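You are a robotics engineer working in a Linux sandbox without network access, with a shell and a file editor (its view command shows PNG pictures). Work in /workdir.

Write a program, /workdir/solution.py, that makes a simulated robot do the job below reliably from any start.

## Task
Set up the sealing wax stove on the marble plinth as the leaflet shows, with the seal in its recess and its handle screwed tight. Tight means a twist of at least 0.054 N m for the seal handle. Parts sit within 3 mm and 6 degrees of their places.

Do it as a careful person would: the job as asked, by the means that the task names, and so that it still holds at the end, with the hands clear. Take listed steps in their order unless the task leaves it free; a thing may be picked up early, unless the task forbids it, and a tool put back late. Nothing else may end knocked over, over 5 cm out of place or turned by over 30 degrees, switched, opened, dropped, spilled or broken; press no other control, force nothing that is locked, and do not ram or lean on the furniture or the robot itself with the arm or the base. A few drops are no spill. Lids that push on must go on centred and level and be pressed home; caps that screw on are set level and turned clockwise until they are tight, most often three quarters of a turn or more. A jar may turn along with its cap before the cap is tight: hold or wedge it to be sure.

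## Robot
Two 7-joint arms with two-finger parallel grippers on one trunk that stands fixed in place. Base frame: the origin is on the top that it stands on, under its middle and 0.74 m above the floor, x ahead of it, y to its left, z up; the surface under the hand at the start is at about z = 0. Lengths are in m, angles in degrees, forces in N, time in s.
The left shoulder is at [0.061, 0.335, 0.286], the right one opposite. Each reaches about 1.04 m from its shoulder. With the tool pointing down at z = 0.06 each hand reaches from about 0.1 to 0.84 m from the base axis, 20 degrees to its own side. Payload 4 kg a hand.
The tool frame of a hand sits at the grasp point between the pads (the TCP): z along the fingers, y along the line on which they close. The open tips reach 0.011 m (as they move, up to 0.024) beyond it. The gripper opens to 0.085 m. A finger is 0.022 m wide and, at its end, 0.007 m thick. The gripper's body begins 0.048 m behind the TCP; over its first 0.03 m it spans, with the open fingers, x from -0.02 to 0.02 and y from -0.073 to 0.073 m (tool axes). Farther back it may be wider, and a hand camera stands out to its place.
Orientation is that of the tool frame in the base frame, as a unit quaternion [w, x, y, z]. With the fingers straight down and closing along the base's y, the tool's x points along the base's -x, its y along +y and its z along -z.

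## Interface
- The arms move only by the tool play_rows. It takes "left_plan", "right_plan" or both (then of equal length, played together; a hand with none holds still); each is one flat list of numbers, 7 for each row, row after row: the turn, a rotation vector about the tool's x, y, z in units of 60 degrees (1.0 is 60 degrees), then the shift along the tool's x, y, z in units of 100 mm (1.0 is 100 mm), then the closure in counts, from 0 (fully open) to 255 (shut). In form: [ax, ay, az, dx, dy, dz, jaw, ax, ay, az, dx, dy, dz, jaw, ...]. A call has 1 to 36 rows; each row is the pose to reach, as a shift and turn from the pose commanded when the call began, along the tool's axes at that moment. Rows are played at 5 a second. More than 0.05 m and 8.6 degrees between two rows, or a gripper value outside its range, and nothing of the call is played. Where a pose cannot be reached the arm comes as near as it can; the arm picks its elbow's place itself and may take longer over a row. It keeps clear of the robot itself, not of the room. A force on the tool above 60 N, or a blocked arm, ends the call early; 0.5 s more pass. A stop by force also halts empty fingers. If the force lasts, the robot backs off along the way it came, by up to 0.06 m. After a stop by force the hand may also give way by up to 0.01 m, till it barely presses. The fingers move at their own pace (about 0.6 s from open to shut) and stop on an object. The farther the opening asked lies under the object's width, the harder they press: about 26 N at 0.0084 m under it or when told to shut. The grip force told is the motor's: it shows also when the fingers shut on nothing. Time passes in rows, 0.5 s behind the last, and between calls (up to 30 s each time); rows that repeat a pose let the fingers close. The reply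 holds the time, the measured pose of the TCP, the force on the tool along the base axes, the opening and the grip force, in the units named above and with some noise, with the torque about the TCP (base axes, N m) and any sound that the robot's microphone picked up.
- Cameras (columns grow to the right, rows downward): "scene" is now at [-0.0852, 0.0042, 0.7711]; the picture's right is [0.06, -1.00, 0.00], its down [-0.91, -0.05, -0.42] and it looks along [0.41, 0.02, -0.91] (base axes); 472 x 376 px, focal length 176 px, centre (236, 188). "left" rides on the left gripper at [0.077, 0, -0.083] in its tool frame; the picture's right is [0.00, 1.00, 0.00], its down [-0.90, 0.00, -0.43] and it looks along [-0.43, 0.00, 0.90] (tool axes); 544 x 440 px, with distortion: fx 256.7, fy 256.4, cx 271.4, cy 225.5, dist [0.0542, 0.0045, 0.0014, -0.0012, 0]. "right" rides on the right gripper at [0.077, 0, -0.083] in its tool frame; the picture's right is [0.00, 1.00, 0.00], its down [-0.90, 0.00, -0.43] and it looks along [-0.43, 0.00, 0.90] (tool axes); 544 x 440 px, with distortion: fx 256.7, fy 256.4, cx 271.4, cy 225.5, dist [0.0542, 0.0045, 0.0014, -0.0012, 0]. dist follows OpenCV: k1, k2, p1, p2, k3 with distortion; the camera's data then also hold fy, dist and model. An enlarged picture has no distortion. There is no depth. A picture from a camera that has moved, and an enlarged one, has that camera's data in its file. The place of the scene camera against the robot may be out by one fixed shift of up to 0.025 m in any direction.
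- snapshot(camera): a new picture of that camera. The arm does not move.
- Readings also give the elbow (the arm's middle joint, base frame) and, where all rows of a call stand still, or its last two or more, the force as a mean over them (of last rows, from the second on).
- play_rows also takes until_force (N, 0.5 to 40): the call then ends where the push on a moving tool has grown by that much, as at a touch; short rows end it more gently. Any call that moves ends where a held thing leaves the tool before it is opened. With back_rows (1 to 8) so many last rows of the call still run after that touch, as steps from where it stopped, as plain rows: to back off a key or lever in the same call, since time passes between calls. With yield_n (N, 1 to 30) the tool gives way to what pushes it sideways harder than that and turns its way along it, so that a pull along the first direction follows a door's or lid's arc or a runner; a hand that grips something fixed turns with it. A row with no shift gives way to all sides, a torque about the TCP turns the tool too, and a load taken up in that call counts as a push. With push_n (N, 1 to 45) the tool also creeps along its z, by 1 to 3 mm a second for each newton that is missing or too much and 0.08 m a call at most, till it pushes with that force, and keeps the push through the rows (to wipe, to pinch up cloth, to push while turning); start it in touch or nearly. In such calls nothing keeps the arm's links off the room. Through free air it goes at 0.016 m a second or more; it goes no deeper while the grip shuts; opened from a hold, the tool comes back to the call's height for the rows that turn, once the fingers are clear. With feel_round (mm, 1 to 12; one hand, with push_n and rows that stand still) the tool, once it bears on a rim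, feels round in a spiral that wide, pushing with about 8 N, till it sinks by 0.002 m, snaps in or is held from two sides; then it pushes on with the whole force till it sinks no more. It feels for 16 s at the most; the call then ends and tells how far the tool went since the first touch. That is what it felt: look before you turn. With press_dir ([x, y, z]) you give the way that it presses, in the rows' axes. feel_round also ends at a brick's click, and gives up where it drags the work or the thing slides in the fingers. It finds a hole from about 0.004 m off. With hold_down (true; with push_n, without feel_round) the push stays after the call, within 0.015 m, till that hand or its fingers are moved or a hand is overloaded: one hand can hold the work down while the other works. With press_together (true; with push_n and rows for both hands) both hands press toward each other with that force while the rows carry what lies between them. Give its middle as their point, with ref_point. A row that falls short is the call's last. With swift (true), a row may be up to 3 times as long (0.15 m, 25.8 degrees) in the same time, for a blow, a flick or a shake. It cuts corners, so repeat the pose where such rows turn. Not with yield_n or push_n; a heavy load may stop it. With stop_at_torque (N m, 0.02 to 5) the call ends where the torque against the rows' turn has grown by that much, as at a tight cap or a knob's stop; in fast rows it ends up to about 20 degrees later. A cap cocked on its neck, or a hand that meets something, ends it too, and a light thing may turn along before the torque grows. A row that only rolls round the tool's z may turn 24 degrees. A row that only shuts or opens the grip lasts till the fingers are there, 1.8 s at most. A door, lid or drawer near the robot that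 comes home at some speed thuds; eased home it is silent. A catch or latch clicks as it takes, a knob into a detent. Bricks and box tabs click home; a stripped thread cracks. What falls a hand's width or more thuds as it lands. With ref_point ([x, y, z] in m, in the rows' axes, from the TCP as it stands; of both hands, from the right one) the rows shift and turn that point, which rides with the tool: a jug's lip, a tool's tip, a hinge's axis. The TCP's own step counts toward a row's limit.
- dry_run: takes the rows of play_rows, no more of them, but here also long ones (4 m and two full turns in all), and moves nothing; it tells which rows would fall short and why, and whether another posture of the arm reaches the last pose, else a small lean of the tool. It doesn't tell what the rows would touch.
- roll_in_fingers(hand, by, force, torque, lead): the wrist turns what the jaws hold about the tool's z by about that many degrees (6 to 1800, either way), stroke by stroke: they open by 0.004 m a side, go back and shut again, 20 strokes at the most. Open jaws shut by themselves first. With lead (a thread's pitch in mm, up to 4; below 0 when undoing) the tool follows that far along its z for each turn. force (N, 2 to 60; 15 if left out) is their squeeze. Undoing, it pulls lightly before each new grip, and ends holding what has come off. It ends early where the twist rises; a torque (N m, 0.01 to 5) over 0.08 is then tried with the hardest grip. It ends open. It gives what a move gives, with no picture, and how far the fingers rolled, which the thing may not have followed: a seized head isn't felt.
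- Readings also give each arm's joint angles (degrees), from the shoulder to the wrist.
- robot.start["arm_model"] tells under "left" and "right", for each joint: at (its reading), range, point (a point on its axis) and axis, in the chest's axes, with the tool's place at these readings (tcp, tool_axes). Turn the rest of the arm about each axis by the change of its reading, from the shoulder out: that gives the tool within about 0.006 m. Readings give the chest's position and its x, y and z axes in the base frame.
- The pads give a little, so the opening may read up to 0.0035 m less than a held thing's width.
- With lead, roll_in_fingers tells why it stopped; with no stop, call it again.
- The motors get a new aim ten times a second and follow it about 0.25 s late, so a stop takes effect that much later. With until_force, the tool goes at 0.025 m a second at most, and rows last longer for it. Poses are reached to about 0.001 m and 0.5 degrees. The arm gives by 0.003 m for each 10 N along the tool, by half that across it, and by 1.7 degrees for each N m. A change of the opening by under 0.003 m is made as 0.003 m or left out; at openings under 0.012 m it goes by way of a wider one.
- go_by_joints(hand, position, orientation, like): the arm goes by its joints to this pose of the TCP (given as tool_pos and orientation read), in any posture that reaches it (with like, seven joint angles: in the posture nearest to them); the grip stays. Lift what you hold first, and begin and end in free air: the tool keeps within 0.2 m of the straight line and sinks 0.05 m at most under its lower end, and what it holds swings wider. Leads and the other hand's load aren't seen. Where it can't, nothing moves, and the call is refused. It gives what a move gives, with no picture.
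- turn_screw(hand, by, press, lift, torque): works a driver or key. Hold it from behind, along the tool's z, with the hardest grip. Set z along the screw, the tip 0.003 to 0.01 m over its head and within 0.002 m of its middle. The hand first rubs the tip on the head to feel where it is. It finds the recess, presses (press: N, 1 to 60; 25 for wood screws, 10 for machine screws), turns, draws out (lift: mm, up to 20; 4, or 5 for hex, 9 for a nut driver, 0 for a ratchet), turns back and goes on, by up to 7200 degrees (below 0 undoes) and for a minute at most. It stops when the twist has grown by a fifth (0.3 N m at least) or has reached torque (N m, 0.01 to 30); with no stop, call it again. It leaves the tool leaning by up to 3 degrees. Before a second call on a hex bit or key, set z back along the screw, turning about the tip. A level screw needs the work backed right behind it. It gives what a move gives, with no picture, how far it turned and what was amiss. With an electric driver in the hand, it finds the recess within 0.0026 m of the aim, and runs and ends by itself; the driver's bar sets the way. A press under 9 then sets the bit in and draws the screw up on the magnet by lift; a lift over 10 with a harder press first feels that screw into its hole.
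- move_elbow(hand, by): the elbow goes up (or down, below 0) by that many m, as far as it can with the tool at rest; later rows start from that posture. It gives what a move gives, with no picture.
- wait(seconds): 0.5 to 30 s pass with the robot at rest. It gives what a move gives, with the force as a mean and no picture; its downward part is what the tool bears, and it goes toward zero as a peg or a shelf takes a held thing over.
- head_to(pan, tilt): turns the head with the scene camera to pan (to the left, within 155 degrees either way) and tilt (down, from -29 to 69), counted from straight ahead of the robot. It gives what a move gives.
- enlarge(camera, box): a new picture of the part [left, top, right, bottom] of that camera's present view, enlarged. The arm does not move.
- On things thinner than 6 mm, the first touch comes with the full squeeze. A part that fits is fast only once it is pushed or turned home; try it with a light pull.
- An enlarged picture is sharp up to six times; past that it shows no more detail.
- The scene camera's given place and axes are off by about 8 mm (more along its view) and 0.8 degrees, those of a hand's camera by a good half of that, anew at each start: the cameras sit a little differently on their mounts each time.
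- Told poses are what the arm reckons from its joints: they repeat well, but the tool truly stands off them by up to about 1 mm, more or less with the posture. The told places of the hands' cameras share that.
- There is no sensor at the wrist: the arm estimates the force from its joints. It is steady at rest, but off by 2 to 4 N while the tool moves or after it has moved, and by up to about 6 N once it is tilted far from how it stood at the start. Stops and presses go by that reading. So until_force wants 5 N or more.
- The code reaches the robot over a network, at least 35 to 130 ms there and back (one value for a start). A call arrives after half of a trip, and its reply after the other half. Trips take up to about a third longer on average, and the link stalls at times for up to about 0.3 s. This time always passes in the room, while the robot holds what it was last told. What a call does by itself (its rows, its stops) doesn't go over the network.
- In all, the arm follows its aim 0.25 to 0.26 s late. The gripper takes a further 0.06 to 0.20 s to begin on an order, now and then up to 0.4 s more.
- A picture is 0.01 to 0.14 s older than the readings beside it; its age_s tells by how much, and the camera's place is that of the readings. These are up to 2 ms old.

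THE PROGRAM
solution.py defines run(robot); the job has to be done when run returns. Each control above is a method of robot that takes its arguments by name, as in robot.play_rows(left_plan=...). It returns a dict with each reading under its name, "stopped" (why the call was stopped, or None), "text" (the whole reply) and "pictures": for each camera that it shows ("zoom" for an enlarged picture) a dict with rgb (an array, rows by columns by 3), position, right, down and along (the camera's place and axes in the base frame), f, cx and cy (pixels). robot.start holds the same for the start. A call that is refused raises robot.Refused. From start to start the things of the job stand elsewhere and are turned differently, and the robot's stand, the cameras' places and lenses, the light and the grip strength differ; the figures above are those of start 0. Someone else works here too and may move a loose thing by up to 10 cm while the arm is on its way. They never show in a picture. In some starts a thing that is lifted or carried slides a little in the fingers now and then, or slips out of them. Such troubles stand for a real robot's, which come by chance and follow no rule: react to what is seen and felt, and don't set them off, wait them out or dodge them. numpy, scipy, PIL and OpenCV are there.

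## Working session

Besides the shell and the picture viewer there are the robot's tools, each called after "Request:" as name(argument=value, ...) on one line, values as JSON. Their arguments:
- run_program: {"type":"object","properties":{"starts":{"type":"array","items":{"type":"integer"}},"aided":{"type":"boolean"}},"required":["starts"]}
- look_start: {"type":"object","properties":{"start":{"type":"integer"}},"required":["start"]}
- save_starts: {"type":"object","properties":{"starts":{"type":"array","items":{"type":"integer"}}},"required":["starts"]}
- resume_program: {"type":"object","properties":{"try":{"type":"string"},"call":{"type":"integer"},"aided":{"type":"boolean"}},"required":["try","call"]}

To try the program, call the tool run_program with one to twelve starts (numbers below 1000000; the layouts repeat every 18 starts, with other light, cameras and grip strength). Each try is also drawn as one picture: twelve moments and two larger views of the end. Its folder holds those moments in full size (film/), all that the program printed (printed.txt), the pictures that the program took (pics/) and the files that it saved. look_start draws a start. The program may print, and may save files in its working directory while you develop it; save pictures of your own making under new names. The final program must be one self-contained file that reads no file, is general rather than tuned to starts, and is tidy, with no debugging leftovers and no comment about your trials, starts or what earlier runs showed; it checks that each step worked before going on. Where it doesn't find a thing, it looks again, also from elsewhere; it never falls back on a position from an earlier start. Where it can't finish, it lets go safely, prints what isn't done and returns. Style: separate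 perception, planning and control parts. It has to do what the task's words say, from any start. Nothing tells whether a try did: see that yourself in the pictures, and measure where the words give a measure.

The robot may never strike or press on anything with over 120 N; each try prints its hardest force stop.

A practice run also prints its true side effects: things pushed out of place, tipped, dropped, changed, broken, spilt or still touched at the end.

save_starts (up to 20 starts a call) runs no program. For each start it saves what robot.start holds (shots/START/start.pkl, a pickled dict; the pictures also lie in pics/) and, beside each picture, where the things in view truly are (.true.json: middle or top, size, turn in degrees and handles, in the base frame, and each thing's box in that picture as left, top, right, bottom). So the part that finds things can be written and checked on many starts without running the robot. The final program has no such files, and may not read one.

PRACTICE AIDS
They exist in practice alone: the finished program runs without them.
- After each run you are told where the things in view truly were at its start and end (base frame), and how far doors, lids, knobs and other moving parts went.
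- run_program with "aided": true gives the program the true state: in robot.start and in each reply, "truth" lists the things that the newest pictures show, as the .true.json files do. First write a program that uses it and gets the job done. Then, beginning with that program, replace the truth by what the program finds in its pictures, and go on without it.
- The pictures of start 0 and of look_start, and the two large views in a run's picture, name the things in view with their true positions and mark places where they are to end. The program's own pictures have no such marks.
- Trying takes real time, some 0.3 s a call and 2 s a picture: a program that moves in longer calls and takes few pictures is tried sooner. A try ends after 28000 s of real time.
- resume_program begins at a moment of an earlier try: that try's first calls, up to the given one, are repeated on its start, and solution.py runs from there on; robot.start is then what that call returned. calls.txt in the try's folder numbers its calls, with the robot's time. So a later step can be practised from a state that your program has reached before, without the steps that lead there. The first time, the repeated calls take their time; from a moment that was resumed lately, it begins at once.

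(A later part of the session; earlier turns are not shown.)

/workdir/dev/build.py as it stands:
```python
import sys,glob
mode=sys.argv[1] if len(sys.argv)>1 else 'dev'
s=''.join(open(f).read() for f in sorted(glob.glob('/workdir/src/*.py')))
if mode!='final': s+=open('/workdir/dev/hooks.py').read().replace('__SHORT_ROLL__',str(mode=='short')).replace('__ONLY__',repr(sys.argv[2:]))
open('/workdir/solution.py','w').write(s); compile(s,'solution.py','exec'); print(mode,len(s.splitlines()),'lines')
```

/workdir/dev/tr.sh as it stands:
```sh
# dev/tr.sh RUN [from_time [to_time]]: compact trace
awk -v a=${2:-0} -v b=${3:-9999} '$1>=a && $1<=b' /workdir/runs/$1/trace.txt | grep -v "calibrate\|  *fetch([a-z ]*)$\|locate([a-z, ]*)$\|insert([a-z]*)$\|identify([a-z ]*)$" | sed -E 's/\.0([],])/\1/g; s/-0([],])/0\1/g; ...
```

```bash
cd /workdir; W=170 bash dev/tr.sh 025_start139 | sed -n 1,70p
```

```text
 8.8 c3 p2 travel(right) ok [386,-210,357] lean7 j[18,10,0,87,-2,90,-18]
 16.0 c4 p2 travel(left) ok [386,160,357] lean7 j[26,12,2,84,-4,90,-24]
 20.1 c10 p6 find_board() 0.42 [340.9,-15.2,-0.2]
 20.1 c11 p7 accept(plinth) ok s[0.83] [383,-130.7,25.5]
 20.1 c12 p8 accept(plate) ok s[0.61] [359.3,146.1,27]
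 20.1 c13 p9 accept(tea light) ok s[0.8] [422.8,13.1,18.8]
 20.1 c14 p10 accept(spoon) ok s[0.71] [397.1,-326.7,21.6]
 20.1 c15 p11 accept(handle) ok s[0.66] [165.5,-147.2,15.7]
 20.1 c16 p12 accept(head) ok s[0.6] [174.4,-55.8,12]
 20.1 c16 p12 install(tea light)
 60.1 c17 p12 travel(left) ok [300,580,220] lean0 j[-45,11,2,111,0,58,-13]
 64.6 c19 p12 travel(right) ok [423,13,113] lean0 j[42,37,-1,92,1,51,26]
 65.6 c21 p13 accept(tea light) ok s[0.79] d[1.9,-1.7,-0.2] r[0,-0.1,-2.2]
 70.3 c22 p13 creep() ok left[0.1,0.2,0.7]
 71.5 c24 p14 sight_load(right) s[0.74,0.75] d[-0.1,-0.4,0] r[-0.2,0,0] gap37.8
 75.6 c27 p14 DROP tea light at [427,-61,60] bottom 52
 81.5 c31 p14 search(tea light)
 86.1 c32 p14 travel(right) ok [464,-61,303] lean12 j[39,18,2,87,7,66,-40]
 87.9 c37 p18 accept(tea light) ok s[0.5] [420.7,-19.8,18.9]
 103.9 c39 p18 travel(right) ok [421,-20,111] lean0 j[42,35,2,97,-1,48,-64]
 105.0 c41 p19 accept(tea light) ok s[0.6] d[-1.1,0.5,-0.6] r[178.9,18.9,0.4]
 113.7 c42 p19 creep() ok left[0,-0.5,-0.3]
 117.9 c45 p19 fetch(tea light) TROUBLE the fingers didn't get hold of it
 124.3 c46 p19 travel(right) ok [420,-19,111] lean0 j[40,35,0,97,0,48,-35]
 125.3 c50 p22 accept(tea light) ok s[0.6] d[21.8,70,-0.1] r[177.7,28,0.7]
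 137.8 c52 p22 travel(right) ok [300,-580,220] lean0 j[-43,11,4,111,-1,58,47]
 150.2 c60 p22 travel(left) ok [463,8,100] lean30 j[44,61,-1,51,10,96,17]
 151.4 c62 p23 accept(tea light) ok s[0.68,0.64] d[-0.3,0.9,0.4] r[-179.4,-8.8,-0.4]
 164.9 c66 p23 travel(left) ok [448,112,91] lean40 j[3,40,1,114,-60,48,-36]
 165.9 c68 p24 accept(tea light) ok s[0.69,0.62,0.61] d[-0.7,1.4,0.2] r[179.7,-2.9,-0.1]
 179.7 c71 p24 travel(left) ok [401,7,91] lean40 j[66,48,0,91,40,67,40]
 180.7 c73 p25 accept(tea light) ok s[0.58] d[-0.2,-2.1,0.1] r[-178.9,-16.1,-0.2]
 194.3 c78 p25 travel(left) ok [465,106,91] lean40 j[5,46,1,98,-45,61,-40]
 195.4 c80 p26 accept(tea light) ok s[0.55,0.61] d[0.4,1.7,-0.2] r[178.7,18.6,0.3]
 195.4 c80 p26 fetch(tea light) TROUBLE no hand can get at the tea light
 195.4 c80 p26 search(tea light)
 203.2 c83 p26 travel(left) ok [478,52,303] lean12 j[39,20,2,84,7,67,-40]
 204.6 c88 p30 accept(tea light) ok s[0.54] [441.3,53.1,18.9]
 222.2 c92 p30 travel(left) ok [466,108,91] lean40 j[4,46,-1,98,-43,60,-40]
 223.2 c94 p31 accept(tea light) ok s[0.56,0.59] d[-0.2,0.1,0.2] r[178.8,19.2,-0.2]
 236.8 c97 p31 travel(left) ok [406,10,93] lean40 j[64,48,-1,90,39,68,40]
 237.8 c99 p32 accept(tea light) ok s[0.6] d[-0.9,-2.4,-0.2] r[-178.6,-19.4,-0.1]
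 249.5 c102 p32 travel(left) ok [465,106,91] lean40 j[5,46,1,98,-44,61,-40]
 250.5 c104 p33 accept(tea light) ok s[0.58,0.6] d[0.6,1.6,0] r[178.7,19.2,0.3]
 265.0 c109 p33 travel(left) ok [446,5,101] lean30 j[50,56,0,63,16,87,30]
 266.0 c111 p34 accept(tea light) ok s[0.59,0.59,0.65] d[0.1,-1.3,-0.2] r[-178.9,-19.1,0]
 275.8 c112 p34 travel(left) ok [450,106,93] lean40 j[4,40,0,112,-57,50,-38]
 276.8 c114 p35 accept(tea light) ok s[0.61,0.64,0.63] d[-0.4,1.1,0.1] r[178.7,18.6,-0.4]
 276.8 c114 p35 fetch(tea light) TROUBLE no hand can get at the tea light
 276.8 c114 p35 search(tea light)
 282.6 c115 p35 travel(left) ok [478,52,303] lean12 j[39,20,2,84,7,67,-40]
 284.0 c120 p39 accept(tea light) ok s[0.53] [441.1,53,18.9]
 298.5 c122 p39 travel(left) ok [300,580,220] lean0 j[-44,11,4,112,-1,57,18]
 305.3 c124 p39 travel(right) ok [402,79,101] lean30 j[66,46,-1,86,36,59,59]
 306.3 c126 p40 accept(tea light) ok s[0.56] d[0.1,-0.8,-0.1] r[177.7,28,0.2]
 316.9 c128 p40 travel(right) ok [474,6,94] lean40 j[2,56,-31,81,-16,58,113] cpu1.5
 317.9 c130 p41 accept(tea light) ok s[0.57,0.48] d[0.6,-1.1,-0.1] r[179,18.7,0.4]
 326.6 c131 p41 creep() ok left[-0.7,0,0]
 328.0 c133 p42 sight_load(right) s[0.48,0.69] d[0.3,-0.5,-3.8] r[-7.3,-4.7,0] gap37.1
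 329.4 c134 p42 set_down(right)
 335.4 c137 p42 DROP tea light at [356,-4,46] bottom 28
 341.2 c141 p42 set_down(right) TROUBLE it has slipped out of the fingers
 341.2 c141 p42 search(tea light)
 349.2 c142 p42 travel(right) ok [394,-5,303] lean12 j[52,17,2,89,9,67,-53]
 350.8 c148 p47 accept(tea light) ok s[0.53] [358.2,-13.9,18.9]
 371.9 c150 p47 travel(right) ok [300,-580,220] lean0 j[-48,11,-1,111,0,57,-104]
 382.4 c156 p47 travel(left) ok [405,-9,101] lean30 j[32,52,0,72,-18,81,-32]
 384.2 c158 p48 accept(tea light) ok s[0.64] d[-1.1,1.5,-0.2] r[-179,-18.8,0.1]
 397.2 c163 p48 travel(left) ok [300,580,220] lean0 j[-44,11,3,111,-1,58,47]
 406.6 c166 p48 travel(right) ok [302,12,91] lean40 j[59,48,-35,109,66,74,21]
```

```bash
cd /workdir/dev && cp -r ../src /tmp/src_v8 && python resume.py 025_start139 31 short light && wc -l ../solution.py
```

```text
short 2132 lines
tea light: it has slipped out of the fingers
replay ended: end
2152 ../solution.py
```

Request:
resume_program(try="025_start139", call=31)

```text
start 139: the program ran to its end; ended at 243 s after 81 calls; force stops 0; side effects: none; picture: runs/026_start139/film.png
truly, at the start (base frame, m): marble plinth middle [0.383, -0.13, 0.026], turned -170.0 degrees; tea light middle [0.424, 0.012, 0.019], turned 34.0 degrees; stove plate middle [0.36, 0.145, 0.027], turned -90.0 degrees; melting spoon middle [0.398, -0.325, 0.024], turned -76.0 degrees; square seal head middle [0.174, -0.054, 0.012], turned 26.0 degrees; seal handle middle [0.163, -0.145, 0.013], turned -161.0 degrees; wax stove leaflet middle [0.609, 0.049, 0.133], turned -92.0 degrees; blue project board middle [0.34, -0.015, 0.012], turned -90.0 degrees; towel middle [0.315, 0.608, 0.008], its own corners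 [[0.434, 0.758, 0.003], [0.252, 0.772, 0.001], [0.238, 0.457, 0.001], [0.367, 0.452, 0.001]], 44% lying open
truly, at the end (base frame, m): marble plinth middle [0.383, -0.13, 0.026], turned -170.0 degrees; tea light middle [0.418, -0.124, 0.043], turned -52.0 degrees; stove plate middle [0.36, 0.145, 0.027], turned -90.0 degrees; melting spoon middle [0.398, -0.325, 0.024], turned -76.0 degrees; square seal head middle [0.174, -0.054, 0.012], turned 26.0 degrees; seal handle middle [0.163, -0.145, 0.013], turned -161.0 degrees; towel middle [0.315, 0.608, 0.008], its own corners [[0.434, 0.758, 0.003], [0.252, 0.772, 0.001], [0.238, 0.457, 0.001], [0.367, 0.452, 0.001]], 44% lying open
Not done: seating the pillar; seating the pillar; seating the pillar; seating the pillar; seating the plate; seating the spoon; seating the seal head; seating the seal handle; tightening the seal handle.
```

```bash
cd /workdir; W=170 bash dev/tr.sh 026_start139 | sed -n 1,70p; cd dev; python resume.py 025_start140 54 short light
```

```text
 0.0 c0 p0 install(tea light)
 0.0 c0 p0 search(tea light)
 86.1 c1 p0 travel(right) ok [464,-61,303] lean12 j[39,18,0,87,8,66,-41]
 88.0 c7 p5 accept(tea light) ok s[0.51] [420.5,-20,18.9]
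 106.9 c9 p5 travel(right) ok [421,-66,99] lean30 j[16,32,-1,119,-58,34,-56]
 108.0 c11 p6 accept(tea light) ok s[0.63,0.6] d[-1.3,0.4,-0.3] r[-177.6,-28.1,-0.1]
 117.1 c12 p6 creep() ok left[0.2,0.2,-0.2]
 119.0 c14 p7 sight_load(right) s[0.62,0.66] d[0,2.2,0.6] r[-0.1,0.3,0] gap36.8
 120.6 c15 p7 set_down(right)
 137.1 c22 p7 travel(right) ok [382,36,51] lean60 j[65,65,-25,92,74,89,-161] cpu2.6
 138.1 c24 p8 sight_load(right) s[0.45,0.46] d[0.1,0,0.2] r[0,0.1,0] gap36.8
 142.0 c25 p8 creep() ok left[0.7,0.6,5.7]
 145.3 c29 p9 accept(tea light) ok s[0.4] d[-1.5,-0.1,2.1] r[82.9,-48.7,0.2]
 157.8 c33 p9 travel(right) ok [300,-580,220] lean0 j[-46,11,0,111,0,58,-103]
 167.6 c39 p9 travel(left) ok [430,8,110] lean20 j[39,50,-1,70,-2,80,-8]
 168.7 c41 p10 accept(tea light) ok s[0.4,0.55] d[0.5,-0.1,-0.5] r[0.3,0.5,-0.8]
 176.1 c42 p10 creep() ok left[-0.2,0.3,-0.6]
 177.5 c44 p11 sight_load(left) s[0.67,0.67] d[-0.7,0.2,-0.2] r[0.1,0.1,0] gap36.8
 179.0 c45 p11 set_down(left)
 190.4 c49 p11 travel(left) ok [407,34,50] lean56 j[-21,74,-53,97,-2,45,111] cpu1.6
 191.4 c51 p12 sight_load(left) s[0.78,0.78] d[0,0,0] r[0,0,0] gap36.8
 195.2 c52 p12 creep() ok left[0.6,-0.1,6.4]
 198.4 c56 p13 accept(tea light) ok s[0.81] d[0.5,1.4,-3.4] r[-12.2,7.3,1.1]
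 208.1 c59 p13 travel(left) ok [402,26,111] lean0 j[40,33,-2,100,1,46,48] cpu1.9
 209.1 c61 p14 accept(tea light) ok s[0.83] d[0.2,0.6,0.2] r[-0.2,0.1,1.3]
 214.2 c62 p14 creep() ok left[0,0.4,-0.4]
 215.6 c64 p15 sight_load(left) s[0.78,0.79] d[0.4,0.1,-0.2] r[0,-0.2,0] gap36.8
 220.6 c67 p15 travel(left) ok [418,-124,82] lean0 j[51,49,-1,74,2,57,72]
 221.6 c69 p16 sight_load(left) s[0.4,0.44] d[0,0,0] r[0,0,0] gap36.8
 221.6 c69 p16 accept(plinth) ok s[0.75] d[-0.1,1.4,-0.7] r[-0.1,0,-0.2]
 224.0 c70 p16 creep() ok left[0.3,0.4,0.8]
 225.0 c72 p17 sight_load(left) s[0.45,0.5] d[0,0,0] r[0,0,0] gap36.8
 225.0 c72 p17 accept(plinth) ok s[0.73] d[0.1,-0.1,0] r[-0.1,0,-0.1]
 228.7 c73 p17 creep() ok left[-0.1,-0.3,3.3]
 232.3 c77 p18 accept(plinth) ok s[0.73] d[0.3,-0.3,0.1] r[0.1,0.1,0.1]
 232.3 c77 p18 is_seated(tea light) ok s[0.72] d[0.1,0,-0.1] r[-0.1,0,0.1]
 232.3 c77 p18 withdraw()
 242.6 c81 p18 travel(left) ok [300,580,220] lean0 j[-46,11,1,111,0,57,-13]
 242.6 c81 p18 END cpu 44
short 2132 lines
```

Request:
resume_program(try="025_start140", call=54)

```text
start 140: the program ran to its end; ended at 169 s after 25 calls; force stops 0; side effects: none; picture: runs/027_start140/film.png
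truly, at the start (base frame, m): marble plinth middle [0.298, 0.004, 0.026], turned 91.0 degrees; tea light middle [0.213, 0.257, 0.019], turned -114.0 degrees; brass pillar middle [0.26, 0.335, 0.046], turned -90.0 degrees; brass pillar middle [0.26, 0.275, 0.046], turned -90.0 degrees; brass pillar middle [0.33, 0.335, 0.046], turned -90.0 degrees; brass pillar middle [0.33, 0.275, 0.046], turned -90.0 degrees; stove plate middle [0.36, 0.195, 0.027], turned -90.0 degrees; melting spoon middle [0.483, -0.219, 0.015], turned 167.0 degrees; square seal head middle [0.214, -0.275, 0.025], turned 131.0 degrees; seal handle middle [0.173, -0.23, 0.018], turned -121.0 degrees; blue project board middle [0.34, 0.035, 0.012], turned -90.0 degrees; wax stove leaflet middle [0.595, 0.046, 0.133], turned -91.0 degrees; towel middle [0.315, 0.658, 0.008], its own corners [[0.434, 0.808, 0.003], [0.252, 0.822, 0.001], [0.238, 0.507, 0.001], [0.368, 0.501, 0.001]], 44% lying open
truly, at the end (base frame, m): marble plinth middle [0.298, 0.004, 0.026], turned 91.0 degrees; tea light middle [0.299, -0.031, 0.043], turned -114.0 degrees; brass pillar middle [0.33, 0.335, 0.046], turned -90.0 degrees; brass pillar middle [0.33, 0.275, 0.046], turned -90.0 degrees; stove plate middle [0.36, 0.195, 0.027], turned -90.0 degrees; melting spoon middle [0.483, -0.219, 0.015], turned 167.0 degrees; square seal head middle [0.214, -0.275, 0.025], turned 131.0 degrees; seal handle middle [0.173, -0.23, 0.018], turned -121.0 degrees; towel middle [0.315, 0.658, 0.008], its own corners [[0.434, 0.808, 0.003], [0.252, 0.822, 0.001], [0.238, 0.507, 0.001], [0.368, 0.501, 0.001]], 44% lying open
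Not done: seating the pillar; seating the pillar; seating the pillar; seating the pillar; seating the plate; seating the spoon; seating the seal head; seating the seal handle; tightening the seal handle.
```

```bash
cd /workdir; W=170 bash dev/tr.sh 027_start140 | sed -n 1,30p; cd dev; python resume.py 025_start141 378 short spoon
```

```text
 0.0 c0 p0 install(tea light)
 0.0 c0 p0 search(tea light)
 125.0 c1 p0 travel(right) ok [329,48,303] lean12 j[60,18,-2,88,12,70,-65]
 126.8 c4 p2 accept(tea light) ok s[0.67] [293.3,48.7,42.9]
 135.7 c6 p2 travel(right) ok [293,49,135] lean0 j[58,30,0,102,1,49,-44]
 136.6 c8 p3 accept(tea light) ok s[0.66,0.58] d[-0.9,-0.3,0] r[0.3,-2,23]
 146.9 c9 p3 creep() ok left[0.2,-0.1,0.2]
 148.6 c11 p4 sight_load(right) s[0.49,0.5] d[-1,-0.4,0.1] r[0,0.1,0] gap38.0
 151.4 c13 p4 travel(right) ok [299,-31,83] lean2 j[50,30,-1,115,-1,36,-39]
 152.3 c15 p5 sight_load(right) s[0.56,0.57] d[0,0.1,0] r[0,0,0] gap38.0
 152.3 c15 p5 accept(plinth) ok s[0.75] d[0.3,1.1,-0.4] r[0.1,-0.2,-0.1]
 154.5 c16 p5 creep() ok left[-0.1,0.3,-0.5]
 155.4 c18 p6 sight_load(right) s[0.51,0.54] d[0,0,0] r[0,0,0] gap38.0
 155.4 c18 p6 accept(plinth) ok s[0.81] d[-0.1,-0.1,-0.1] r[0,0,0]
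 159.0 c19 p6 creep() ok left[0.2,-0.4,3.6]
 162.0 c23 p7 accept(plinth) ok s[0.83] d[0.5,0.3,-0.3] r[0,0,-0.1]
 162.0 c23 p7 is_seated(tea light) ok s[0.59] d[0.1,-0.5,-0.8] r[0,-1.7,0]
 162.0 c23 p7 withdraw()
 168.5 c25 p7 travel(right) ok [300,-580,220] lean0 j[-44,11,2,112,0,57,47]
 168.5 c25 p7 END cpu 16
short 2132 lines
```

Request:
resume_program(try="025_start141", call=378)

```text
start 141: the program ran to its end; ended at 848 s after 53 calls; force stops 0; side effects: none; picture: runs/028_start141/film.png
truly, at the start (base frame, m): marble plinth middle [0.275, -0.066, 0.026], turned 162.0 degrees; tea light middle [0.429, -0.022, 0.019], turned -85.0 degrees; brass pillar middle [0.26, 0.235, 0.046], turned -90.0 degrees; brass pillar middle [0.26, 0.175, 0.046], turned -90.0 degrees; brass pillar middle [0.33, 0.235, 0.046], turned -90.0 degrees; brass pillar middle [0.33, 0.175, 0.046], turned -90.0 degrees; stove plate middle [0.36, 0.095, 0.027], turned -90.0 degrees; melting spoon middle [0.47, -0.371, 0.015], turned 149.0 degrees; square seal head middle [0.162, -0.298, 0.011], turned -176.0 degrees; seal handle middle [0.155, -0.349, 0.013], turned 131.0 degrees; wax stove leaflet middle [0.605, -0.06, 0.133], turned -92.0 degrees; blue project board middle [0.34, -0.065, 0.012], turned -90.0 degrees; towel middle [0.315, 0.558, 0.008], its own corners [[0.434, 0.708, 0.003], [0.252, 0.722, 0.001], [0.238, 0.407, 0.001], [0.367, 0.402, 0.001]], 44% lying open
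truly, at the end (base frame, m): marble plinth middle [0.275, -0.066, 0.026], turned 162.0 degrees; tea light middle [0.309, -0.077, 0.043], turned -42.0 degrees; brass pillar middle [0.321, -0.103, 0.059], turned -153.0 degrees; brass pillar middle [0.334, -0.063, 0.059], turned -68.0 degrees; brass pillar middle [0.295, -0.051, 0.059], turned 56.0 degrees; brass pillar middle [0.282, -0.09, 0.059], turned 91.0 degrees; stove plate middle [0.308, -0.077, 0.087], turned 72.0 degrees; melting spoon middle [0.341, -0.088, 0.094], turned 161.0 degrees; square seal head middle [0.162, -0.298, 0.011], turned -176.0 degrees; seal handle middle [0.155, -0.349, 0.013], turned 131.0 degrees; towel middle [0.315, 0.558, 0.008], its own corners [[0.434, 0.708, 0.003], [0.252, 0.722, 0.001], [0.238, 0.407, 0.001], [0.367, 0.402, 0.001]], 44% lying open
Not done: seating the seal head; seating the seal handle; tightening the seal handle.
```

```bash
cd /workdir; python dev/build.py dev
```

```text
dev 2132 lines
```

Request:
run_program(starts=[144,145,146,147,148,149,150,151,152,153,154,155])

```text
start 144: the program ran to its end; ended at 651 s after 271 calls; force stops 0; side effects: none; picture: runs/029_start144/film.png
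truly, at the start (base frame, m): marble plinth middle [0.335, 0.036, 0.026], turned 160.0 degrees; tea light middle [0.25, 0.219, 0.019], turned 139.0 degrees; brass pillar middle [0.26, 0.275, 0.046], turned -90.0 degrees; brass pillar middle [0.33, 0.335, 0.046], turned -90.0 degrees; brass pillar middle [0.33, 0.275, 0.046], turned -90.0 degrees; stove plate middle [0.36, 0.195, 0.027], turned -90.0 degrees; melting spoon middle [0.356, -0.285, 0.024], turned -109.0 degrees; square seal head middle [0.188, -0.261, 0.014], turned 88.0 degrees; seal handle middle [0.147, -0.047, 0.013], turned -99.0 degrees; blue project board middle [0.34, 0.035, 0.012], turned -90.0 degrees; wax stove leaflet middle [0.612, -0.038, 0.133], turned -89.0 degrees; towel middle [0.315, 0.658, 0.008], its own corners [[0.434, 0.808, 0.003], [0.252, 0.822, 0.001], [0.238, 0.507, 0.001], [0.368, 0.501, 0.001]], 44% lying open
truly, at the end (base frame, m): marble plinth middle [0.335, 0.036, 0.026], turned 160.0 degrees; tea light middle [0.368, 0.024, 0.043], turned 133.0 degrees; brass pillar middle [0.381, -0.003, 0.059], turned -80.0 degrees; brass pillar middle [0.395, 0.036, 0.059], turned -95.0 degrees; brass pillar middle [0.355, 0.051, 0.059], turned -95.0 degrees; brass pillar middle [0.34, 0.012, 0.059], turned -110.0 degrees; stove plate middle [0.367, 0.023, 0.087], turned -110.0 degrees; melting spoon middle [0.4, 0.012, 0.094], turned 160.0 degrees; square seal head middle [0.286, 0.054, 0.043], turned 69.0 degrees; seal handle middle [0.286, 0.054, 0.085], turned 32.0 degrees; towel middle [0.315, 0.658, 0.008], its own corners [[0.434, 0.808, 0.003], [0.252, 0.822, 0.001], [0.238, 0.507, 0.001], [0.368, 0.501, 0.001]], 44% lying open
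tea light: the fingers didn't get hold of it
tea light: it is no longer where it was
The stove is set up and the seal's handle is tight.

start 145: the program ran to its end; ended at 614 s after 246 calls; force stops 0; side effects: none; picture: runs/029_start145/film.png
truly, at the start (base frame, m): marble plinth middle [0.355, -0.088, 0.026], turned -19.0 degrees; tea light middle [0.208, 0.042, 0.019], turned 45.0 degrees; brass pillar middle [0.26, 0.235, 0.046], turned -90.0 degrees; brass pillar middle [0.26, 0.175, 0.046], turned -90.0 degrees; brass pillar middle [0.33, 0.235, 0.046], turned -90.0 degrees; brass pillar middle [0.33, 0.175, 0.046], turned -90.0 degrees; stove plate middle [0.36, 0.095, 0.027], turned -90.0 degrees; melting spoon middle [0.394, -0.325, 0.024], turned -32.0 degrees; square seal head middle [0.205, -0.23, 0.025], turned -61.0 degrees; seal handle middle [0.236, -0.321, 0.024], turned 142.0 degrees; wax stove leaflet middle [0.605, -0.098, 0.133], turned -90.0 degrees; blue project board middle [0.34, -0.065, 0.012], turned -90.0 degrees; towel middle [0.315, 0.558, 0.008], its own corners [[0.434, 0.708, 0.003], [0.252, 0.722, 0.001], [0.238, 0.407, 0.001], [0.368, 0.401, 0.001]], 44% lying open
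truly, at the end (base frame, m): marble plinth middle [0.355, -0.088, 0.026], turned -19.0 degrees; tea light middle [0.321, -0.077, 0.043], turned 14.0 degrees; brass pillar middle [0.309, -0.05, 0.059], turned -154.0 degrees; brass pillar middle [0.295, -0.09, 0.059], turned -94.0 degrees; brass pillar middle [0.335, -0.104, 0.059], turned -94.0 degrees; brass pillar middle [0.348, -0.064, 0.059], turned -79.0 degrees; stove plate middle [0.322, -0.077, 0.087], turned -109.0 degrees; melting spoon middle [0.289, -0.066, 0.094], turned -19.0 degrees; square seal head middle [0.404, -0.104, 0.043], turned -18.0 degrees; seal handle middle [0.404, -0.104, 0.085], turned -39.0 degrees; towel middle [0.315, 0.558, 0.008], its own corners [[0.434, 0.708, 0.003], [0.252, 0.722, 0.001], [0.238, 0.407, 0.001], [0.368, 0.401, 0.001]], 44% lying open
The stove is set up and the seal's handle is tight.

start 146: the program ran to its end; ended at 627 s after 254 calls; force stops 0; side effects: none; picture: runs/029_start146/film.png
truly, at the start (base frame, m): marble plinth middle [0.332, -0.134, 0.026], turned -166.0 degrees; tea light middle [0.154, 0.175, 0.019], turned -91.0 degrees; brass pillar middle [0.21, 0.235, 0.046], turned -90.0 degrees; brass pillar middle [0.28, 0.235, 0.046], turned -90.0 degrees; brass pillar middle [0.28, 0.175, 0.046], turned -90.0 degrees; stove plate middle [0.31, 0.095, 0.027], turned -90.0 degrees; melting spoon middle [0.343, -0.28, 0.019], turned -34.0 degrees; square seal head middle [0.163, -0.112, 0.025], turned 31.0 degrees; seal handle middle [0.22, -0.371, 0.024], turned -122.0 degrees; wax stove leaflet middle [0.561, -0.142, 0.133], turned -89.0 degrees; blue project board middle [0.29, -0.065, 0.012], turned -90.0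 degrees; towel middle [0.265, 0.558, 0.008], its own corners [[0.384, 0.708, 0.003], [0.202, 0.722, 0.001], [0.188, 0.407, 0.001], [0.318, 0.401, 0.001]], 44% lying open
truly, at the end (base frame, m): marble plinth middle [0.332, -0.134, 0.026], turned -166.0 degrees; tea light middle [0.366, -0.126, 0.043], turned -129.0 degrees; brass pillar middle [0.392, -0.141, 0.059], turned -121.0 degrees; brass pillar middle [0.382, -0.1, 0.059], turned -91.0 degrees; brass pillar middle [0.34, -0.11, 0.059], turned -82.0 degrees; brass pillar middle [0.351, -0.151, 0.059], turned -166.0 degrees; stove plate middle [0.366, -0.126, 0.087], turned -166.0 degrees; melting spoon middle [0.399, -0.117, 0.094], turned -165.0 degrees; square seal head middle [0.282, -0.147, 0.043], turned 106.0 degrees; seal handle middle [0.282, -0.147, 0.085], turned -28.0 degrees; towel middle [0.265, 0.558, 0.008], its own corners [[0.384, 0.708, 0.003], [0.202, 0.722, 0.001], [0.188, 0.407, 0.001], [0.318, 0.401, 0.001]], 44% lying open
The stove is set up and the seal's handle is tight.

start 147: the program ran to its end; ended at 609 s after 256 calls; force stops 0; side effects: none; picture: runs/029_start147/film.png
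truly, at the start (base frame, m): marble plinth middle [0.321, -0.135, 0.026], turned 166.0 degrees; tea light middle [0.436, -0.03, 0.019], turned 86.0 degrees; brass pillar middle [0.26, 0.235, 0.046], turned -90.0 degrees; brass pillar middle [0.26, 0.175, 0.046], turned -90.0 degrees; brass pillar middle [0.33, 0.235, 0.046], turned -90.0 degrees; brass pillar middle [0.33, 0.175, 0.046], turned -90.0 degrees; stove plate middle [0.36, 0.095, 0.027], turned -90.0 degrees; melting spoon middle [0.302, -0.312, 0.019], turned 102.0 degrees; square seal head middle [0.164, -0.116, 0.014], turned 19.0 degrees; seal handle middle [0.153, -0.31, 0.013], turned -124.0 degrees; wax stove leaflet middle [0.613, -0.042, 0.133], turned -90.0 degrees; blue project board middle [0.34, -0.065, 0.012], turned -90.0 degrees
truly, at the end (base frame, m): marble plinth middle [0.321, -0.135, 0.026], turned 166.0 degrees; tea light middle [0.355, -0.144, 0.043], turned 65.0 degrees; brass pillar middle [0.37, -0.169, 0.059], turned -30.0 degrees; brass pillar middle [0.381, -0.128, 0.059], turned -44.0 degrees; brass pillar middle [0.34, -0.118, 0.059], turned -180.0 degrees; brass pillar middle [0.33, -0.158, 0.059], turned -100.0 degrees; stove plate middle [0.355, -0.143, 0.087], turned -104.0 degrees; melting spoon middle [0.389, -0.152, 0.094], turned 166.0 degrees; square seal head middle [0.271, -0.122, 0.043], turned 77.0 degrees; seal handle middle [0.271, -0.122, 0.085], turned 24.0 degrees; towel middle [0.315, 0.558, 0.008], its own corners [[0.434, 0.708, 0.003], [0.252, 0.722, 0.001], [0.238, 0.407, 0.001], [0.367, 0.402, 0.001]], 44% lying open
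The stove is set up and the seal's handle is tight.

start 148: the program ran to its end; ended at 550 s after 227 calls; force stops 0; side effects: none; picture: runs/029_start148/film.png
truly, at the start (base frame, m): marble plinth middle [0.3, -0.065, 0.026], turned -90.0 degrees; tea light middle [0.421, -0.048, 0.019], turned -111.0 degrees; brass pillar middle [0.26, 0.235, 0.046], turned -90.0 degrees; brass pillar middle [0.26, 0.175, 0.046], turned -90.0 degrees; brass pillar middle [0.33, 0.235, 0.046], turned -90.0 degrees; brass pillar middle [0.33, 0.175, 0.046], turned -90.0 degrees; stove plate middle [0.36, 0.095, 0.027], turned -90.0 degrees; melting spoon middle [0.295, -0.39, 0.019], turned -90.0 degrees; square seal head middle [0.266, -0.188, 0.025], turned 110.0 degrees; seal handle middle [0.221, -0.357, 0.024], turned -86.0 degrees; wax stove leaflet middle [0.604, -0.148, 0.133], turned -92.0 degrees; blue project board middle [0.34, -0.065, 0.012], turned -90.0 degrees; towel middle [0.315, 0.558, 0.008], its own corners [[0.434, 0.708, 0.003], [0.252, 0.722, 0.001], [0.238, 0.407, 0.001], [0.367, 0.402, 0.001]], 44% lying open
truly, at the end (base frame, m): marble plinth middle [0.3, -0.065, 0.026], turned -90.0 degrees; tea light middle [0.3, -0.03, 0.043], turned -134.0 degrees; brass pillar middle [0.321, -0.009, 0.059], turned -75.0 degrees; brass pillar middle [0.279, -0.009, 0.059], turned -90.0 degrees; brass pillar middle [0.279, -0.051, 0.059], turned -90.0 degrees; brass pillar middle [0.321, -0.051, 0.059], turned -150.0 degrees; stove plate middle [0.3, -0.03, 0.087], turned -90.0 degrees; melting spoon middle [0.3, 0.005, 0.094], turned -90.0 degrees; square seal head middle [0.3, -0.117, 0.043], turned 90.0 degrees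; seal handle middle [0.3, -0.117, 0.085], turned 98.0 degrees; towel middle [0.315, 0.558, 0.008], its own corners [[0.434, 0.708, 0.003], [0.252, 0.722, 0.001], [0.238, 0.407, 0.001], [0.367, 0.402, 0.001]], 44% lying open
The stove is set up and the seal's handle is tight.

start 149: the program ran to its end; ended at 695 s after 290 calls; force stops 0; side effects: none; picture: runs/029_start149/film.png
truly, at the start (base frame, m): marble plinth middle [0.341, -0.147, 0.026], turned -179.0 degrees; tea light middle [0.31, -0.038, 0.019], turned -23.0 degrees; brass pillar middle [0.33, 0.235, 0.046], turned -90.0 degrees; brass pillar middle [0.33, 0.175, 0.046], turned -90.0 degrees; stove plate middle [0.36, 0.095, 0.027], turned -90.0 degrees; melting spoon middle [0.417, -0.323, 0.024], turned -43.0 degrees; square seal head middle [0.171, -0.287, 0.014], turned 138.0 degrees; seal handle middle [0.131, -0.166, 0.013], turned -116.0 degrees; wax stove leaflet middle [0.6, -0.046, 0.133], turned -88.0 degrees; blue project board middle [0.34, -0.065, 0.012], turned -90.0 degrees
truly, at the end (base frame, m): marble plinth middle [0.341, -0.147, 0.026], turned -179.0 degrees; tea light middle [0.376, -0.146, 0.043], turned 18.0 degrees; brass pillar middle [0.397, -0.167, 0.059], turned 151.0 degrees; brass pillar middle [0.396, -0.125, 0.059], turned -164.0 degrees; brass pillar middle [0.355, -0.125, 0.059], turned -164.0 degrees; brass pillar middle [0.355, -0.168, 0.059], turned -164.0 degrees; stove plate middle [0.376, -0.147, 0.087], turned -89.0 degrees; melting spoon middle [0.412, -0.146, 0.094], turned -179.0 degrees; square seal head middle [0.289, -0.148, 0.043], turned 92.0 degrees; seal handle middle [0.289, -0.148, 0.085], turned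 -179.0 degrees; towel middle [0.315, 0.558, 0.008], its own corners [[0.434, 0.708, 0.003], [0.252, 0.722, 0.001], [0.238, 0.407, 0.001], [0.367, 0.402, 0.001]], 44% lying open
tea light: the fingers didn't get hold of it
seal handle: it has slipped out of the fingers
The stove is set up and the seal's handle is tight.

start 150: the program ran to its end; ended at 649 s after 274 calls; force stops 0; side effects: none; picture: runs/029_start150/film.png
truly, at the start (base frame, m): marble plinth middle [0.375, -0.087, 0.026], turned 1.0 degrees; tea light middle [0.426, 0.01, 0.019], turned 31.0 degrees; brass pillar middle [0.26, 0.235, 0.046], turned -90.0 degrees; brass pillar middle [0.26, 0.175, 0.046], turned -90.0 degrees; brass pillar middle [0.33, 0.235, 0.046], turned -90.0 degrees; brass pillar middle [0.33, 0.175, 0.046], turned -90.0 degrees; stove plate middle [0.36, 0.095, 0.027], turned -90.0 degrees; melting spoon middle [0.319, -0.385, 0.019], turned 99.0 degrees; square seal head middle [0.188, -0.07, 0.019], turned 111.0 degrees; seal handle middle [0.159, -0.144, 0.013], turned -135.0 degrees; blue project board middle [0.34, -0.065, 0.012], turned -90.0 degrees; wax stove leaflet middle [0.609, -0.052, 0.133], turned -91.0 degrees; towel middle [0.315, 0.558, 0.008], its own corners [[0.434, 0.708, 0.003], [0.252, 0.722, 0.001], [0.238, 0.407, 0.001], [0.368, 0.401, 0.001]], 44% lying open
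truly, at the end (base frame, m): marble plinth middle [0.375, -0.087, 0.026], turned 1.0 degrees; tea light middle [0.34, -0.087, 0.043], turned 9.0 degrees; brass pillar middle [0.319, -0.067, 0.059], turned -164.0 degrees; brass pillar middle [0.319, -0.108, 0.059], turned -165.0 degrees; brass pillar middle [0.362, -0.108, 0.059], turned -164.0 degrees; brass pillar middle [0.361, -0.066, 0.059], turned -74.0 degrees; stove plate middle [0.341, -0.088, 0.087], turned -89.0 degrees; melting spoon middle [0.305, -0.088, 0.094], turned 0.0 degrees; square seal head middle [0.427, -0.086, 0.043], turned 91.0 degrees; seal handle middle [0.427, -0.086, 0.085], turned 16.0 degrees; towel middle [0.315, 0.558, 0.008], its own corners [[0.434, 0.708, 0.003], [0.252, 0.722, 0.001], [0.238, 0.407, 0.001], [0.368, 0.401, 0.001]], 44% lying open
The stove is set up and the seal's handle is tight.

start 151: the program ran to its end; ended at 550 s after 268 calls; force stops 0; side effects: none; picture: runs/029_start151/film.png
truly, at the start (base frame, m): marble plinth middle [0.3, -0.143, 0.026], turned -114.0 degrees; tea light middle [0.215, 0.086, 0.019], turned -174.0 degrees; brass pillar middle [0.257, 0.227, 0.046], turned -90.0 degrees; brass pillar middle [0.257, 0.167, 0.046], turned -90.0 degrees; brass pillar middle [0.327, 0.228, 0.046], turned -90.0 degrees; brass pillar middle [0.327, 0.168, 0.046], turned -90.0 degrees; stove plate middle [0.358, 0.088, 0.027], turned -90.0 degrees; melting spoon middle [0.399, -0.342, 0.027], turned -93.0 degrees; square seal head middle [0.189, -0.29, 0.02], turned 124.0 degrees; seal handle middle [0.252, -0.377, 0.024], turned 33.0 degrees; wax stove leaflet middle [0.604, -0.092, 0.133], turned -92.0 degrees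; blue project board middle [0.339, -0.072, 0.012], turned -90.0 degrees
truly, at the end (base frame, m): marble plinth middle [0.3, -0.143, 0.026], turned -114.0 degrees; tea light middle [0.315, -0.111, 0.043], turned 134.0 degrees; brass pillar middle [0.342, -0.101, 0.059], turned -69.0 degrees; brass pillar middle [0.303, -0.084, 0.059], turned -14.0 degrees; brass pillar middle [0.286, -0.122, 0.059], turned -174.0 degrees; brass pillar middle [0.325, -0.139, 0.059], turned -175.0 degrees; stove plate middle [0.314, -0.111, 0.087], turned 156.0 degrees; melting spoon middle [0.329, -0.079, 0.094], turned -114.0 degrees; square seal head middle [0.331, -0.238, 0.022], turned 157.0 degrees; seal handle middle [0.252, -0.377, 0.024], turned 33.0 degrees; towel middle [0.315, 0.558, 0.008], its own corners [[0.434, 0.708, 0.003], [0.252, 0.722, 0.001], [0.238, 0.407, 0.001], [0.367, 0.402, 0.001]], 44% lying open
pillar: it has slipped out of the fingers
pillar: it has slid in the fingers
pillar: it has turned in the fingers
seal head: it has slipped out of the fingers
seal head: no hand can get at the seal head
seal head: no hand can get at the seal head
Stopped: no hand can get at the seal head
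Not done: seating the seal head; seating the seal handle; tightening the seal handle.

start 152: the program ran to its end; ended at 643 s after 267 calls; force stops 0; side effects: none; picture: runs/029_start152/film.png
truly, at the start (base frame, m): marble plinth middle [0.354, -0.061, 0.026], turned 38.0 degrees; tea light middle [0.406, 0.207, 0.019], turned -168.0 degrees; brass pillar middle [0.26, 0.175, 0.046], turned -90.0 degrees; brass pillar middle [0.33, 0.235, 0.046], turned -90.0 degrees; brass pillar middle [0.33, 0.175, 0.046], turned -90.0 degrees; stove plate middle [0.36, 0.095, 0.027], turned -90.0 degrees; melting spoon middle [0.316, -0.354, 0.019], turned -63.0 degrees; square seal head middle [0.176, -0.194, 0.014], turned 111.0 degrees; seal handle middle [0.244, -0.346, 0.024], turned 69.0 degrees; wax stove leaflet middle [0.595, -0.065, 0.133], turned -90.0 degrees; blue project board middle [0.34, -0.065, 0.012], turned -90.0 degrees; towel middle [0.315, 0.558, 0.008], its own corners [[0.434, 0.708, 0.003], [0.252, 0.722, 0.001], [0.238, 0.407, 0.001], [0.368, 0.401, 0.001]], 44% lying open
truly, at the end (base frame, m): marble plinth middle [0.354, -0.061, 0.026], turned 38.0 degrees; tea light middle [0.326, -0.082, 0.043], turned 84.0 degrees; brass pillar middle [0.297, -0.079, 0.059], turned -82.0 degrees; brass pillar middle [0.323, -0.112, 0.059], turned -67.0 degrees; brass pillar middle [0.356, -0.087, 0.059], turned -82.0 degrees; brass pillar middle [0.331, -0.053, 0.059], turned -82.0 degrees; stove plate middle [0.327, -0.083, 0.087], turned -142.0 degrees; melting spoon middle [0.299, -0.104, 0.094], turned 38.0 degrees; square seal head middle [0.395, -0.029, 0.043], turned 130.0 degrees; seal handle middle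 [0.395, -0.029, 0.085], turned 39.0 degrees; towel middle [0.315, 0.558, 0.008], its own corners [[0.434, 0.708, 0.003], [0.252, 0.722, 0.001], [0.238, 0.407, 0.001], [0.368, 0.401, 0.001]], 44% lying open
The stove is set up and the seal's handle is tight.

start 153: the program ran to its end; ended at 722 s after 304 calls; force stops 0; side effects: none; picture: runs/029_start153/film.png
truly, at the start (base frame, m): marble plinth middle [0.29, -0.156, 0.026], turned 69.0 degrees; tea light middle [0.161, 0.082, 0.019], turned -43.0 degrees; brass pillar middle [0.21, 0.235, 0.046], turned -90.0 degrees; brass pillar middle [0.21, 0.175, 0.046], turned -90.0 degrees; brass pillar middle [0.28, 0.235, 0.046], turned -90.0 degrees; brass pillar middle [0.28, 0.175, 0.046], turned -90.0 degrees; stove plate middle [0.31, 0.095, 0.027], turned -90.0 degrees; melting spoon middle [0.339, -0.345, 0.025], turned -5.0 degrees; square seal head middle [0.151, -0.092, 0.025], turned 145.0 degrees; seal handle middle [0.196, -0.288, 0.024], turned -12.0 degrees; wax stove leaflet middle [0.55, -0.071, 0.133], turned -91.0 degrees; blue project board middle [0.29, -0.065, 0.012], turned -90.0 degrees
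truly, at the end (base frame, m): marble plinth middle [0.29, -0.156, 0.026], turned 69.0 degrees; tea light middle [0.278, -0.188, 0.043], turned -110.0 degrees; brass pillar middle [0.25, -0.2, 0.059], turned -67.0 degrees; brass pillar middle [0.29, -0.216, 0.059], turned -81.0 degrees; brass pillar middle [0.305, -0.176, 0.059], turned -67.0 degrees; brass pillar middle [0.265, -0.161, 0.059], turned -67.0 degrees; stove plate middle [0.278, -0.188, 0.087], turned -111.0 degrees; melting spoon middle [0.265, -0.221, 0.094], turned 69.0 degrees; seal handle middle [0.309, -0.107, 0.085], turned 70.0 degrees; towel middle [0.265, 0.558, 0.008], its own corners [[0.384, 0.708, 0.003], [0.202, 0.722, 0.001], [0.188, 0.407, 0.001], [0.317, 0.402, 0.001]], 44% lying open
spoon: it has slipped out of the fingers
seal handle: it is no longer where it was
The stove is set up and the seal's handle is tight.

start 154: the program ran to its end; ended at 730 s after 306 calls; force stops 0; side effects: none; picture: runs/029_start154/film.png
truly, at the start (base frame, m): marble plinth middle [0.358, -0.15, 0.026], turned -20.0 degrees; tea light middle [0.4, 0.153, 0.019], turned 120.0 degrees; brass pillar middle [0.253, 0.182, 0.046], turned -90.0 degrees; brass pillar middle [0.253, 0.122, 0.046], turned -90.0 degrees; brass pillar middle [0.323, 0.182, 0.046], turned -90.0 degrees; brass pillar middle [0.323, 0.122, 0.046], turned -90.0 degrees; stove plate middle [0.353, 0.042, 0.027], turned -90.0 degrees; melting spoon middle [0.393, -0.391, 0.024], turned -72.0 degrees; square seal head middle [0.238, -0.32, 0.025], turned -143.0 degrees; seal handle middle [0.168, -0.347, 0.017], turned 85.0 degrees; wax stove leaflet middle [0.614, -0.15, 0.133], turned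 -90.0 degrees; blue project board middle [0.332, -0.118, 0.012], turned -90.0 degrees; towel middle [0.315, 0.508, 0.008], its own corners [[0.434, 0.658, 0.003], [0.252, 0.672, 0.001], [0.238, 0.357, 0.001], [0.367, 0.352, 0.001]], 44% lying open
truly, at the end (base frame, m): marble plinth middle [0.358, -0.15, 0.026], turned -20.0 degrees; tea light middle [0.326, -0.138, 0.043], turned 106.0 degrees; brass pillar middle [0.313, -0.112, 0.059], turned -154.0 degrees; brass pillar middle [0.298, -0.151, 0.059], turned -65.0 degrees; brass pillar middle [0.337, -0.166, 0.059], turned -155.0 degrees; brass pillar middle [0.352, -0.126, 0.059], turned -110.0 degrees; stove plate middle [0.325, -0.139, 0.087], turned -110.0 degrees; melting spoon middle [0.292, -0.127, 0.094], turned -20.0 degrees; square seal head middle [0.407, -0.168, 0.043], turned -109.0 degrees; seal handle middle [0.407, -0.168, 0.085], turned -23.0 degrees; towel middle [0.315, 0.508, 0.008], its own corners [[0.434, 0.658, 0.003], [0.252, 0.672, 0.001], [0.238, 0.357, 0.001], [0.367, 0.352, 0.001]], 44% lying open
pillar: it has slipped out of the fingers
The stove is set up and the seal's handle is tight.

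start 155: the program ran to its end; ended at 708 s after 311 calls; force stops 0; side effects: none; picture: runs/029_start155/film.png
truly, at the start (base frame, m): marble plinth middle [0.3, 0.035, 0.026], turned -90.0 degrees; tea light middle [0.399, 0.095, 0.019], turned -96.0 degrees; brass pillar middle [0.26, 0.335, 0.046], turned -90.0 degrees; brass pillar middle [0.26, 0.275, 0.046], turned -90.0 degrees; brass pillar middle [0.33, 0.335, 0.046], turned -90.0 degrees; brass pillar middle [0.33, 0.275, 0.046], turned -90.0 degrees; stove plate middle [0.36, 0.195, 0.027], turned -90.0 degrees; melting spoon middle [0.447, -0.26, 0.019], turned 75.0 degrees; square seal head middle [0.162, -0.114, 0.011], turned -86.0 degrees; seal handle middle [0.274, -0.185, 0.024], turned -79.0 degrees; blue project board middle [0.34, 0.035, 0.012], turned -90.0 degrees; wax stove leaflet middle [0.597, 0.073, 0.133], turned -89.0 degrees; towel middle [0.315, 0.658, 0.008], its own corners [[0.434, 0.808, 0.003], [0.252, 0.822, 0.001], [0.238, 0.507, 0.001], [0.368, 0.501, 0.001]], 44% lying open
truly, at the end (base frame, m): marble plinth middle [0.3, 0.035, 0.026], turned -90.0 degrees; tea light middle [0.299, 0.071, 0.043], turned -95.0 degrees; brass pillar middle [0.321, 0.091, 0.059], turned -75.0 degrees; brass pillar middle [0.279, 0.091, 0.059], turned -90.0 degrees; brass pillar middle [0.279, 0.049, 0.059], turned -90.0 degrees; brass pillar middle [0.321, 0.049, 0.059], turned -90.0 degrees; stove plate middle [0.301, 0.069, 0.087], turned -90.0 degrees; melting spoon middle [0.3, 0.104, 0.094], turned -90.0 degrees; square seal head middle [0.3, -0.017, 0.043], turned 1.0 degrees; seal handle middle [0.3, -0.017, 0.085], turned -76.0 degrees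; towel middle [0.315, 0.658, 0.008], its own corners [[0.434, 0.808, 0.003], [0.252, 0.822, 0.001], [0.238, 0.507, 0.001], [0.368, 0.501, 0.001]], 44% lying open
tea light: the fingers didn't get hold of it
tea light: it is no longer where it was
The stove is set up and the seal's handle is tight.
```

```bash
cd /workdir; for s in 144 149 155; do echo == $s; W=150 bash dev/tr.sh 029_start$s | grep -n "" | sed -n '4,26p' | grep -i "tea\|creep\|TROUBLE\|STOP"; done; echo == 151; W=150 bash dev/tr.sh 029_start151 | sed -n '/install(.*head/,$p'
```

```text
== 144
6: 18.9 c13 p9 accept(tea light) ok s[0.79] [246.6,219.2,19.1]
10: 18.9 c18 p14 install(tea light)
13: 86.3 c23 p15 accept(tea light) ok s[0.81] d[3.5,-0.3,-0.3] r[0,-0.2,-1.6]
14: 91.7 c24 p15 creep() ok left[-0.4,0.3,-0.8]
15: 95.6 c27 p15 fetch(tea light) TROUBLE the fingers didn't get hold of it
17: 100.9 c32 p18 accept(tea light) NO s[0.74] d[-10.4,-62.9,0] r[0.1,-0.2,2.8]
18: 100.9 c35 p21 accept(tea light) NO s[0.74] d[-10.4,-62.9,0] r[0.1,-0.2,2.8]
19: 100.9 c35 p21 accept(tea light) NO s[0.56] d[43.3,-103.8,36.6] r[23.9,-42.4,76.2]
20: 100.9 c35 p21 accept(tea light) NO s[0.18] d[87.6,-135.7,35.8] r[61,-65.4,65.6]
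21: 100.9 c35 p21 accept(tea light) NO s[0.11] d[-20.5,140.3,11.3] r[-116.3,-26.1,-115]
22: 100.9 c35 p21 accept(tea light) NO s[0.07] d[4.1,9.9,0.1] r[0,0,3.6]
23: 100.9 c35 p21 locate(right,tea light) TROUBLE it is no longer where it was
24: 100.9 c35 p21 search(tea light)
26: 119.6 c39 p23 accept(tea light) ok s[0.8] [239.9,156,19]
== 149
6: 22.1 c13 p9 accept(tea light) ok s[0.82] [311.8,-37.5,19]
10: 22.1 c17 p13 install(tea light)
13: 88.5 c22 p14 accept(tea light) ok s[0.83] d[-1.8,-0.2,0.1] r[0,0,-1.4]
14: 93.9 c23 p14 creep() ok left[-0.6,0,-0.5]
15: 98.0 c26 p14 fetch(tea light) TROUBLE the fingers didn't get hold of it
17: 103.4 c31 p17 accept(tea light) ok s[0.81] d[-39.3,85.9,0] r[0,0,4.5]
19: 115.2 c34 p18 accept(tea light) ok s[0.82] d[1,0,-0.1] r[-0.1,0,1.7]
20: 121.3 c35 p18 creep() ok left[-0.1,-0.1,-0.4]
25: 133.8 c43 p20 creep() ok left[-0.4,-0.5,-0.4]
== 155
6: 18.9 c18 p14 accept(tea light) ok s[0.8] [399.2,94,19.2]
10: 18.9 c21 p17 install(tea light)
13: 82.5 c26 p18 accept(tea light) ok s[0.8] d[-0.2,0.1,-0.6] r[0.1,-0.1,-0.8]
14: 87.9 c27 p18 creep() ok left[-0.3,-0.6,0.4]
15: 92.1 c30 p18 fetch(tea light) TROUBLE the fingers didn't get hold of it
17: 97.8 c37 p23 accept(tea light) NO s[0.57] d[-80.6,-11.8,45.8] r[-129,-41.8,-99.7]
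18: 97.8 c37 p23 accept(tea light) NO s[0.37] d[-201.7,64.3,-1.6] r[7.2,-35.5,-23]
19: 97.8 c37 p23 accept(tea light) NO s[0.17] d[-25.9,104.9,16.3] r[-15.2,-14.3,-158.5]
20: 97.8 c37 p23 accept(tea light) NO s[0.05] d[-12.6,-4.4,0.4] r[-0.1,0,0.1]
21: 97.8 c37 p23 locate(right,tea light) TROUBLE it is no longer where it was
22: 97.8 c37 p23 search(tea light)
24: 116.0 c41 p25 accept(tea light) ok s[0.8] [397.9,15,18.9]
26: 126.7 c45 p26 accept(tea light) ok s[0.82] d[0.5,1.7,-0.2] r[0,0,2.2]
== 151
 448.5 c224 p57 install(head)
 453.4 c225 p57 travel(left) ok [200,-248,99] lean27 j[66,40,-2,99,-39,25,117]
 454.6 c227 p58 accept(head) ok s[0.61,0.65] d[0.6,-3,-1.1] r[-0.1,0.2,2.2]
 468.2 c228 p58 creep() ok left[-0.1,-0.9,0.6]
 469.6 c230 p59 sight_load(left) s[0.7,0.71] d[0.3,-0.4,-0.3] r[-0.7,0.7,-0.4] gap24.0
 471.0 c231 p59 set_down(left)
 478.2 c235 p59 travel(left) ok [406,-218,49] lean46 j[37,57,-3,85,-68,45,126] cpu1.6
 479.1 c237 p60 sight_load(left) s[0.71,0.74] d[0,0.1,-0.2] r[-0.2,0.1,0] gap24.0
 483.0 c238 p60 creep() ok left[0.2,-0.6,8.6]
 486.2 c242 p61 accept(head) ok s[0.67] d[0.2,0.7,-1] r[0.2,-0.1,0.4]
 496.1 c246 p61 travel(left) ok [300,580,220] lean0 j[-46,11,1,112,0,57,77]
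 499.1 c247 p61 travel(right) ok [401,-230,113] lean0 j[-19,32,-49,118,35,45,108]
 500.3 c249 p62 accept(head) ok s[0.69,0.72] d[0.6,-0.7,0.2] r[0.1,0,-0.2]
 507.4 c250 p62 creep() ok left[-0.1,-0.2,0.2]
 508.6 c252 p63 sight_load(right) s[0.68,0.69] d[0.2,-0.1,0] r[-0.2,-0.4,-0.1] gap24.0
 512.4 c254 p63 STOP go_by_joints stopped (right hand): the held thing left the tool; the commanded pose is now the measured one
 514.0 c255 p63 travel(right) TROUBLE it has slipped out of the fingers
 514.0 c255 p63 search(head)
 520.2 c256 p63 travel(right) ok [505,-200,327] lean7 j[15,26,0,69,-2,91,-15]
 521.8 c259 p65 accept(head) ok s[0.78] [329.9,-235.9,21.2]
 521.8 c259 p65 fetch(head) TROUBLE no hand can get at the head
 521.8 c259 p65 search(head)
 529.2 c260 p65 travel(right) ok [497,-236,327] lean7 j[11,24,0,73,-2,90,-11]
 530.2 c263 p67 accept(head) ok s[0.78] [330.1,-235.9,21.3]
 530.2 c263 p67 fetch(head) TROUBLE no hand can get at the head
 530.2 c263 p67 search(head)
 537.9 c264 p67 travel(right) ok [497,-236,327] lean7 j[11,24,0,73,-2,90,-11]
 538.8 c267 p69 accept(head) ok s[0.79] [330.1,-235.9,21.3]
 538.8 c267 p69 fetch(head) TROUBLE no hand can get at the head
 538.8 c267 p69 withdraw()
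 549.7 c268 p69 travel(right) ok [300,-580,220] lean0 j[-44,11,4,111,-1,58,48]
 549.7 c268 p69 END cpu 199
```

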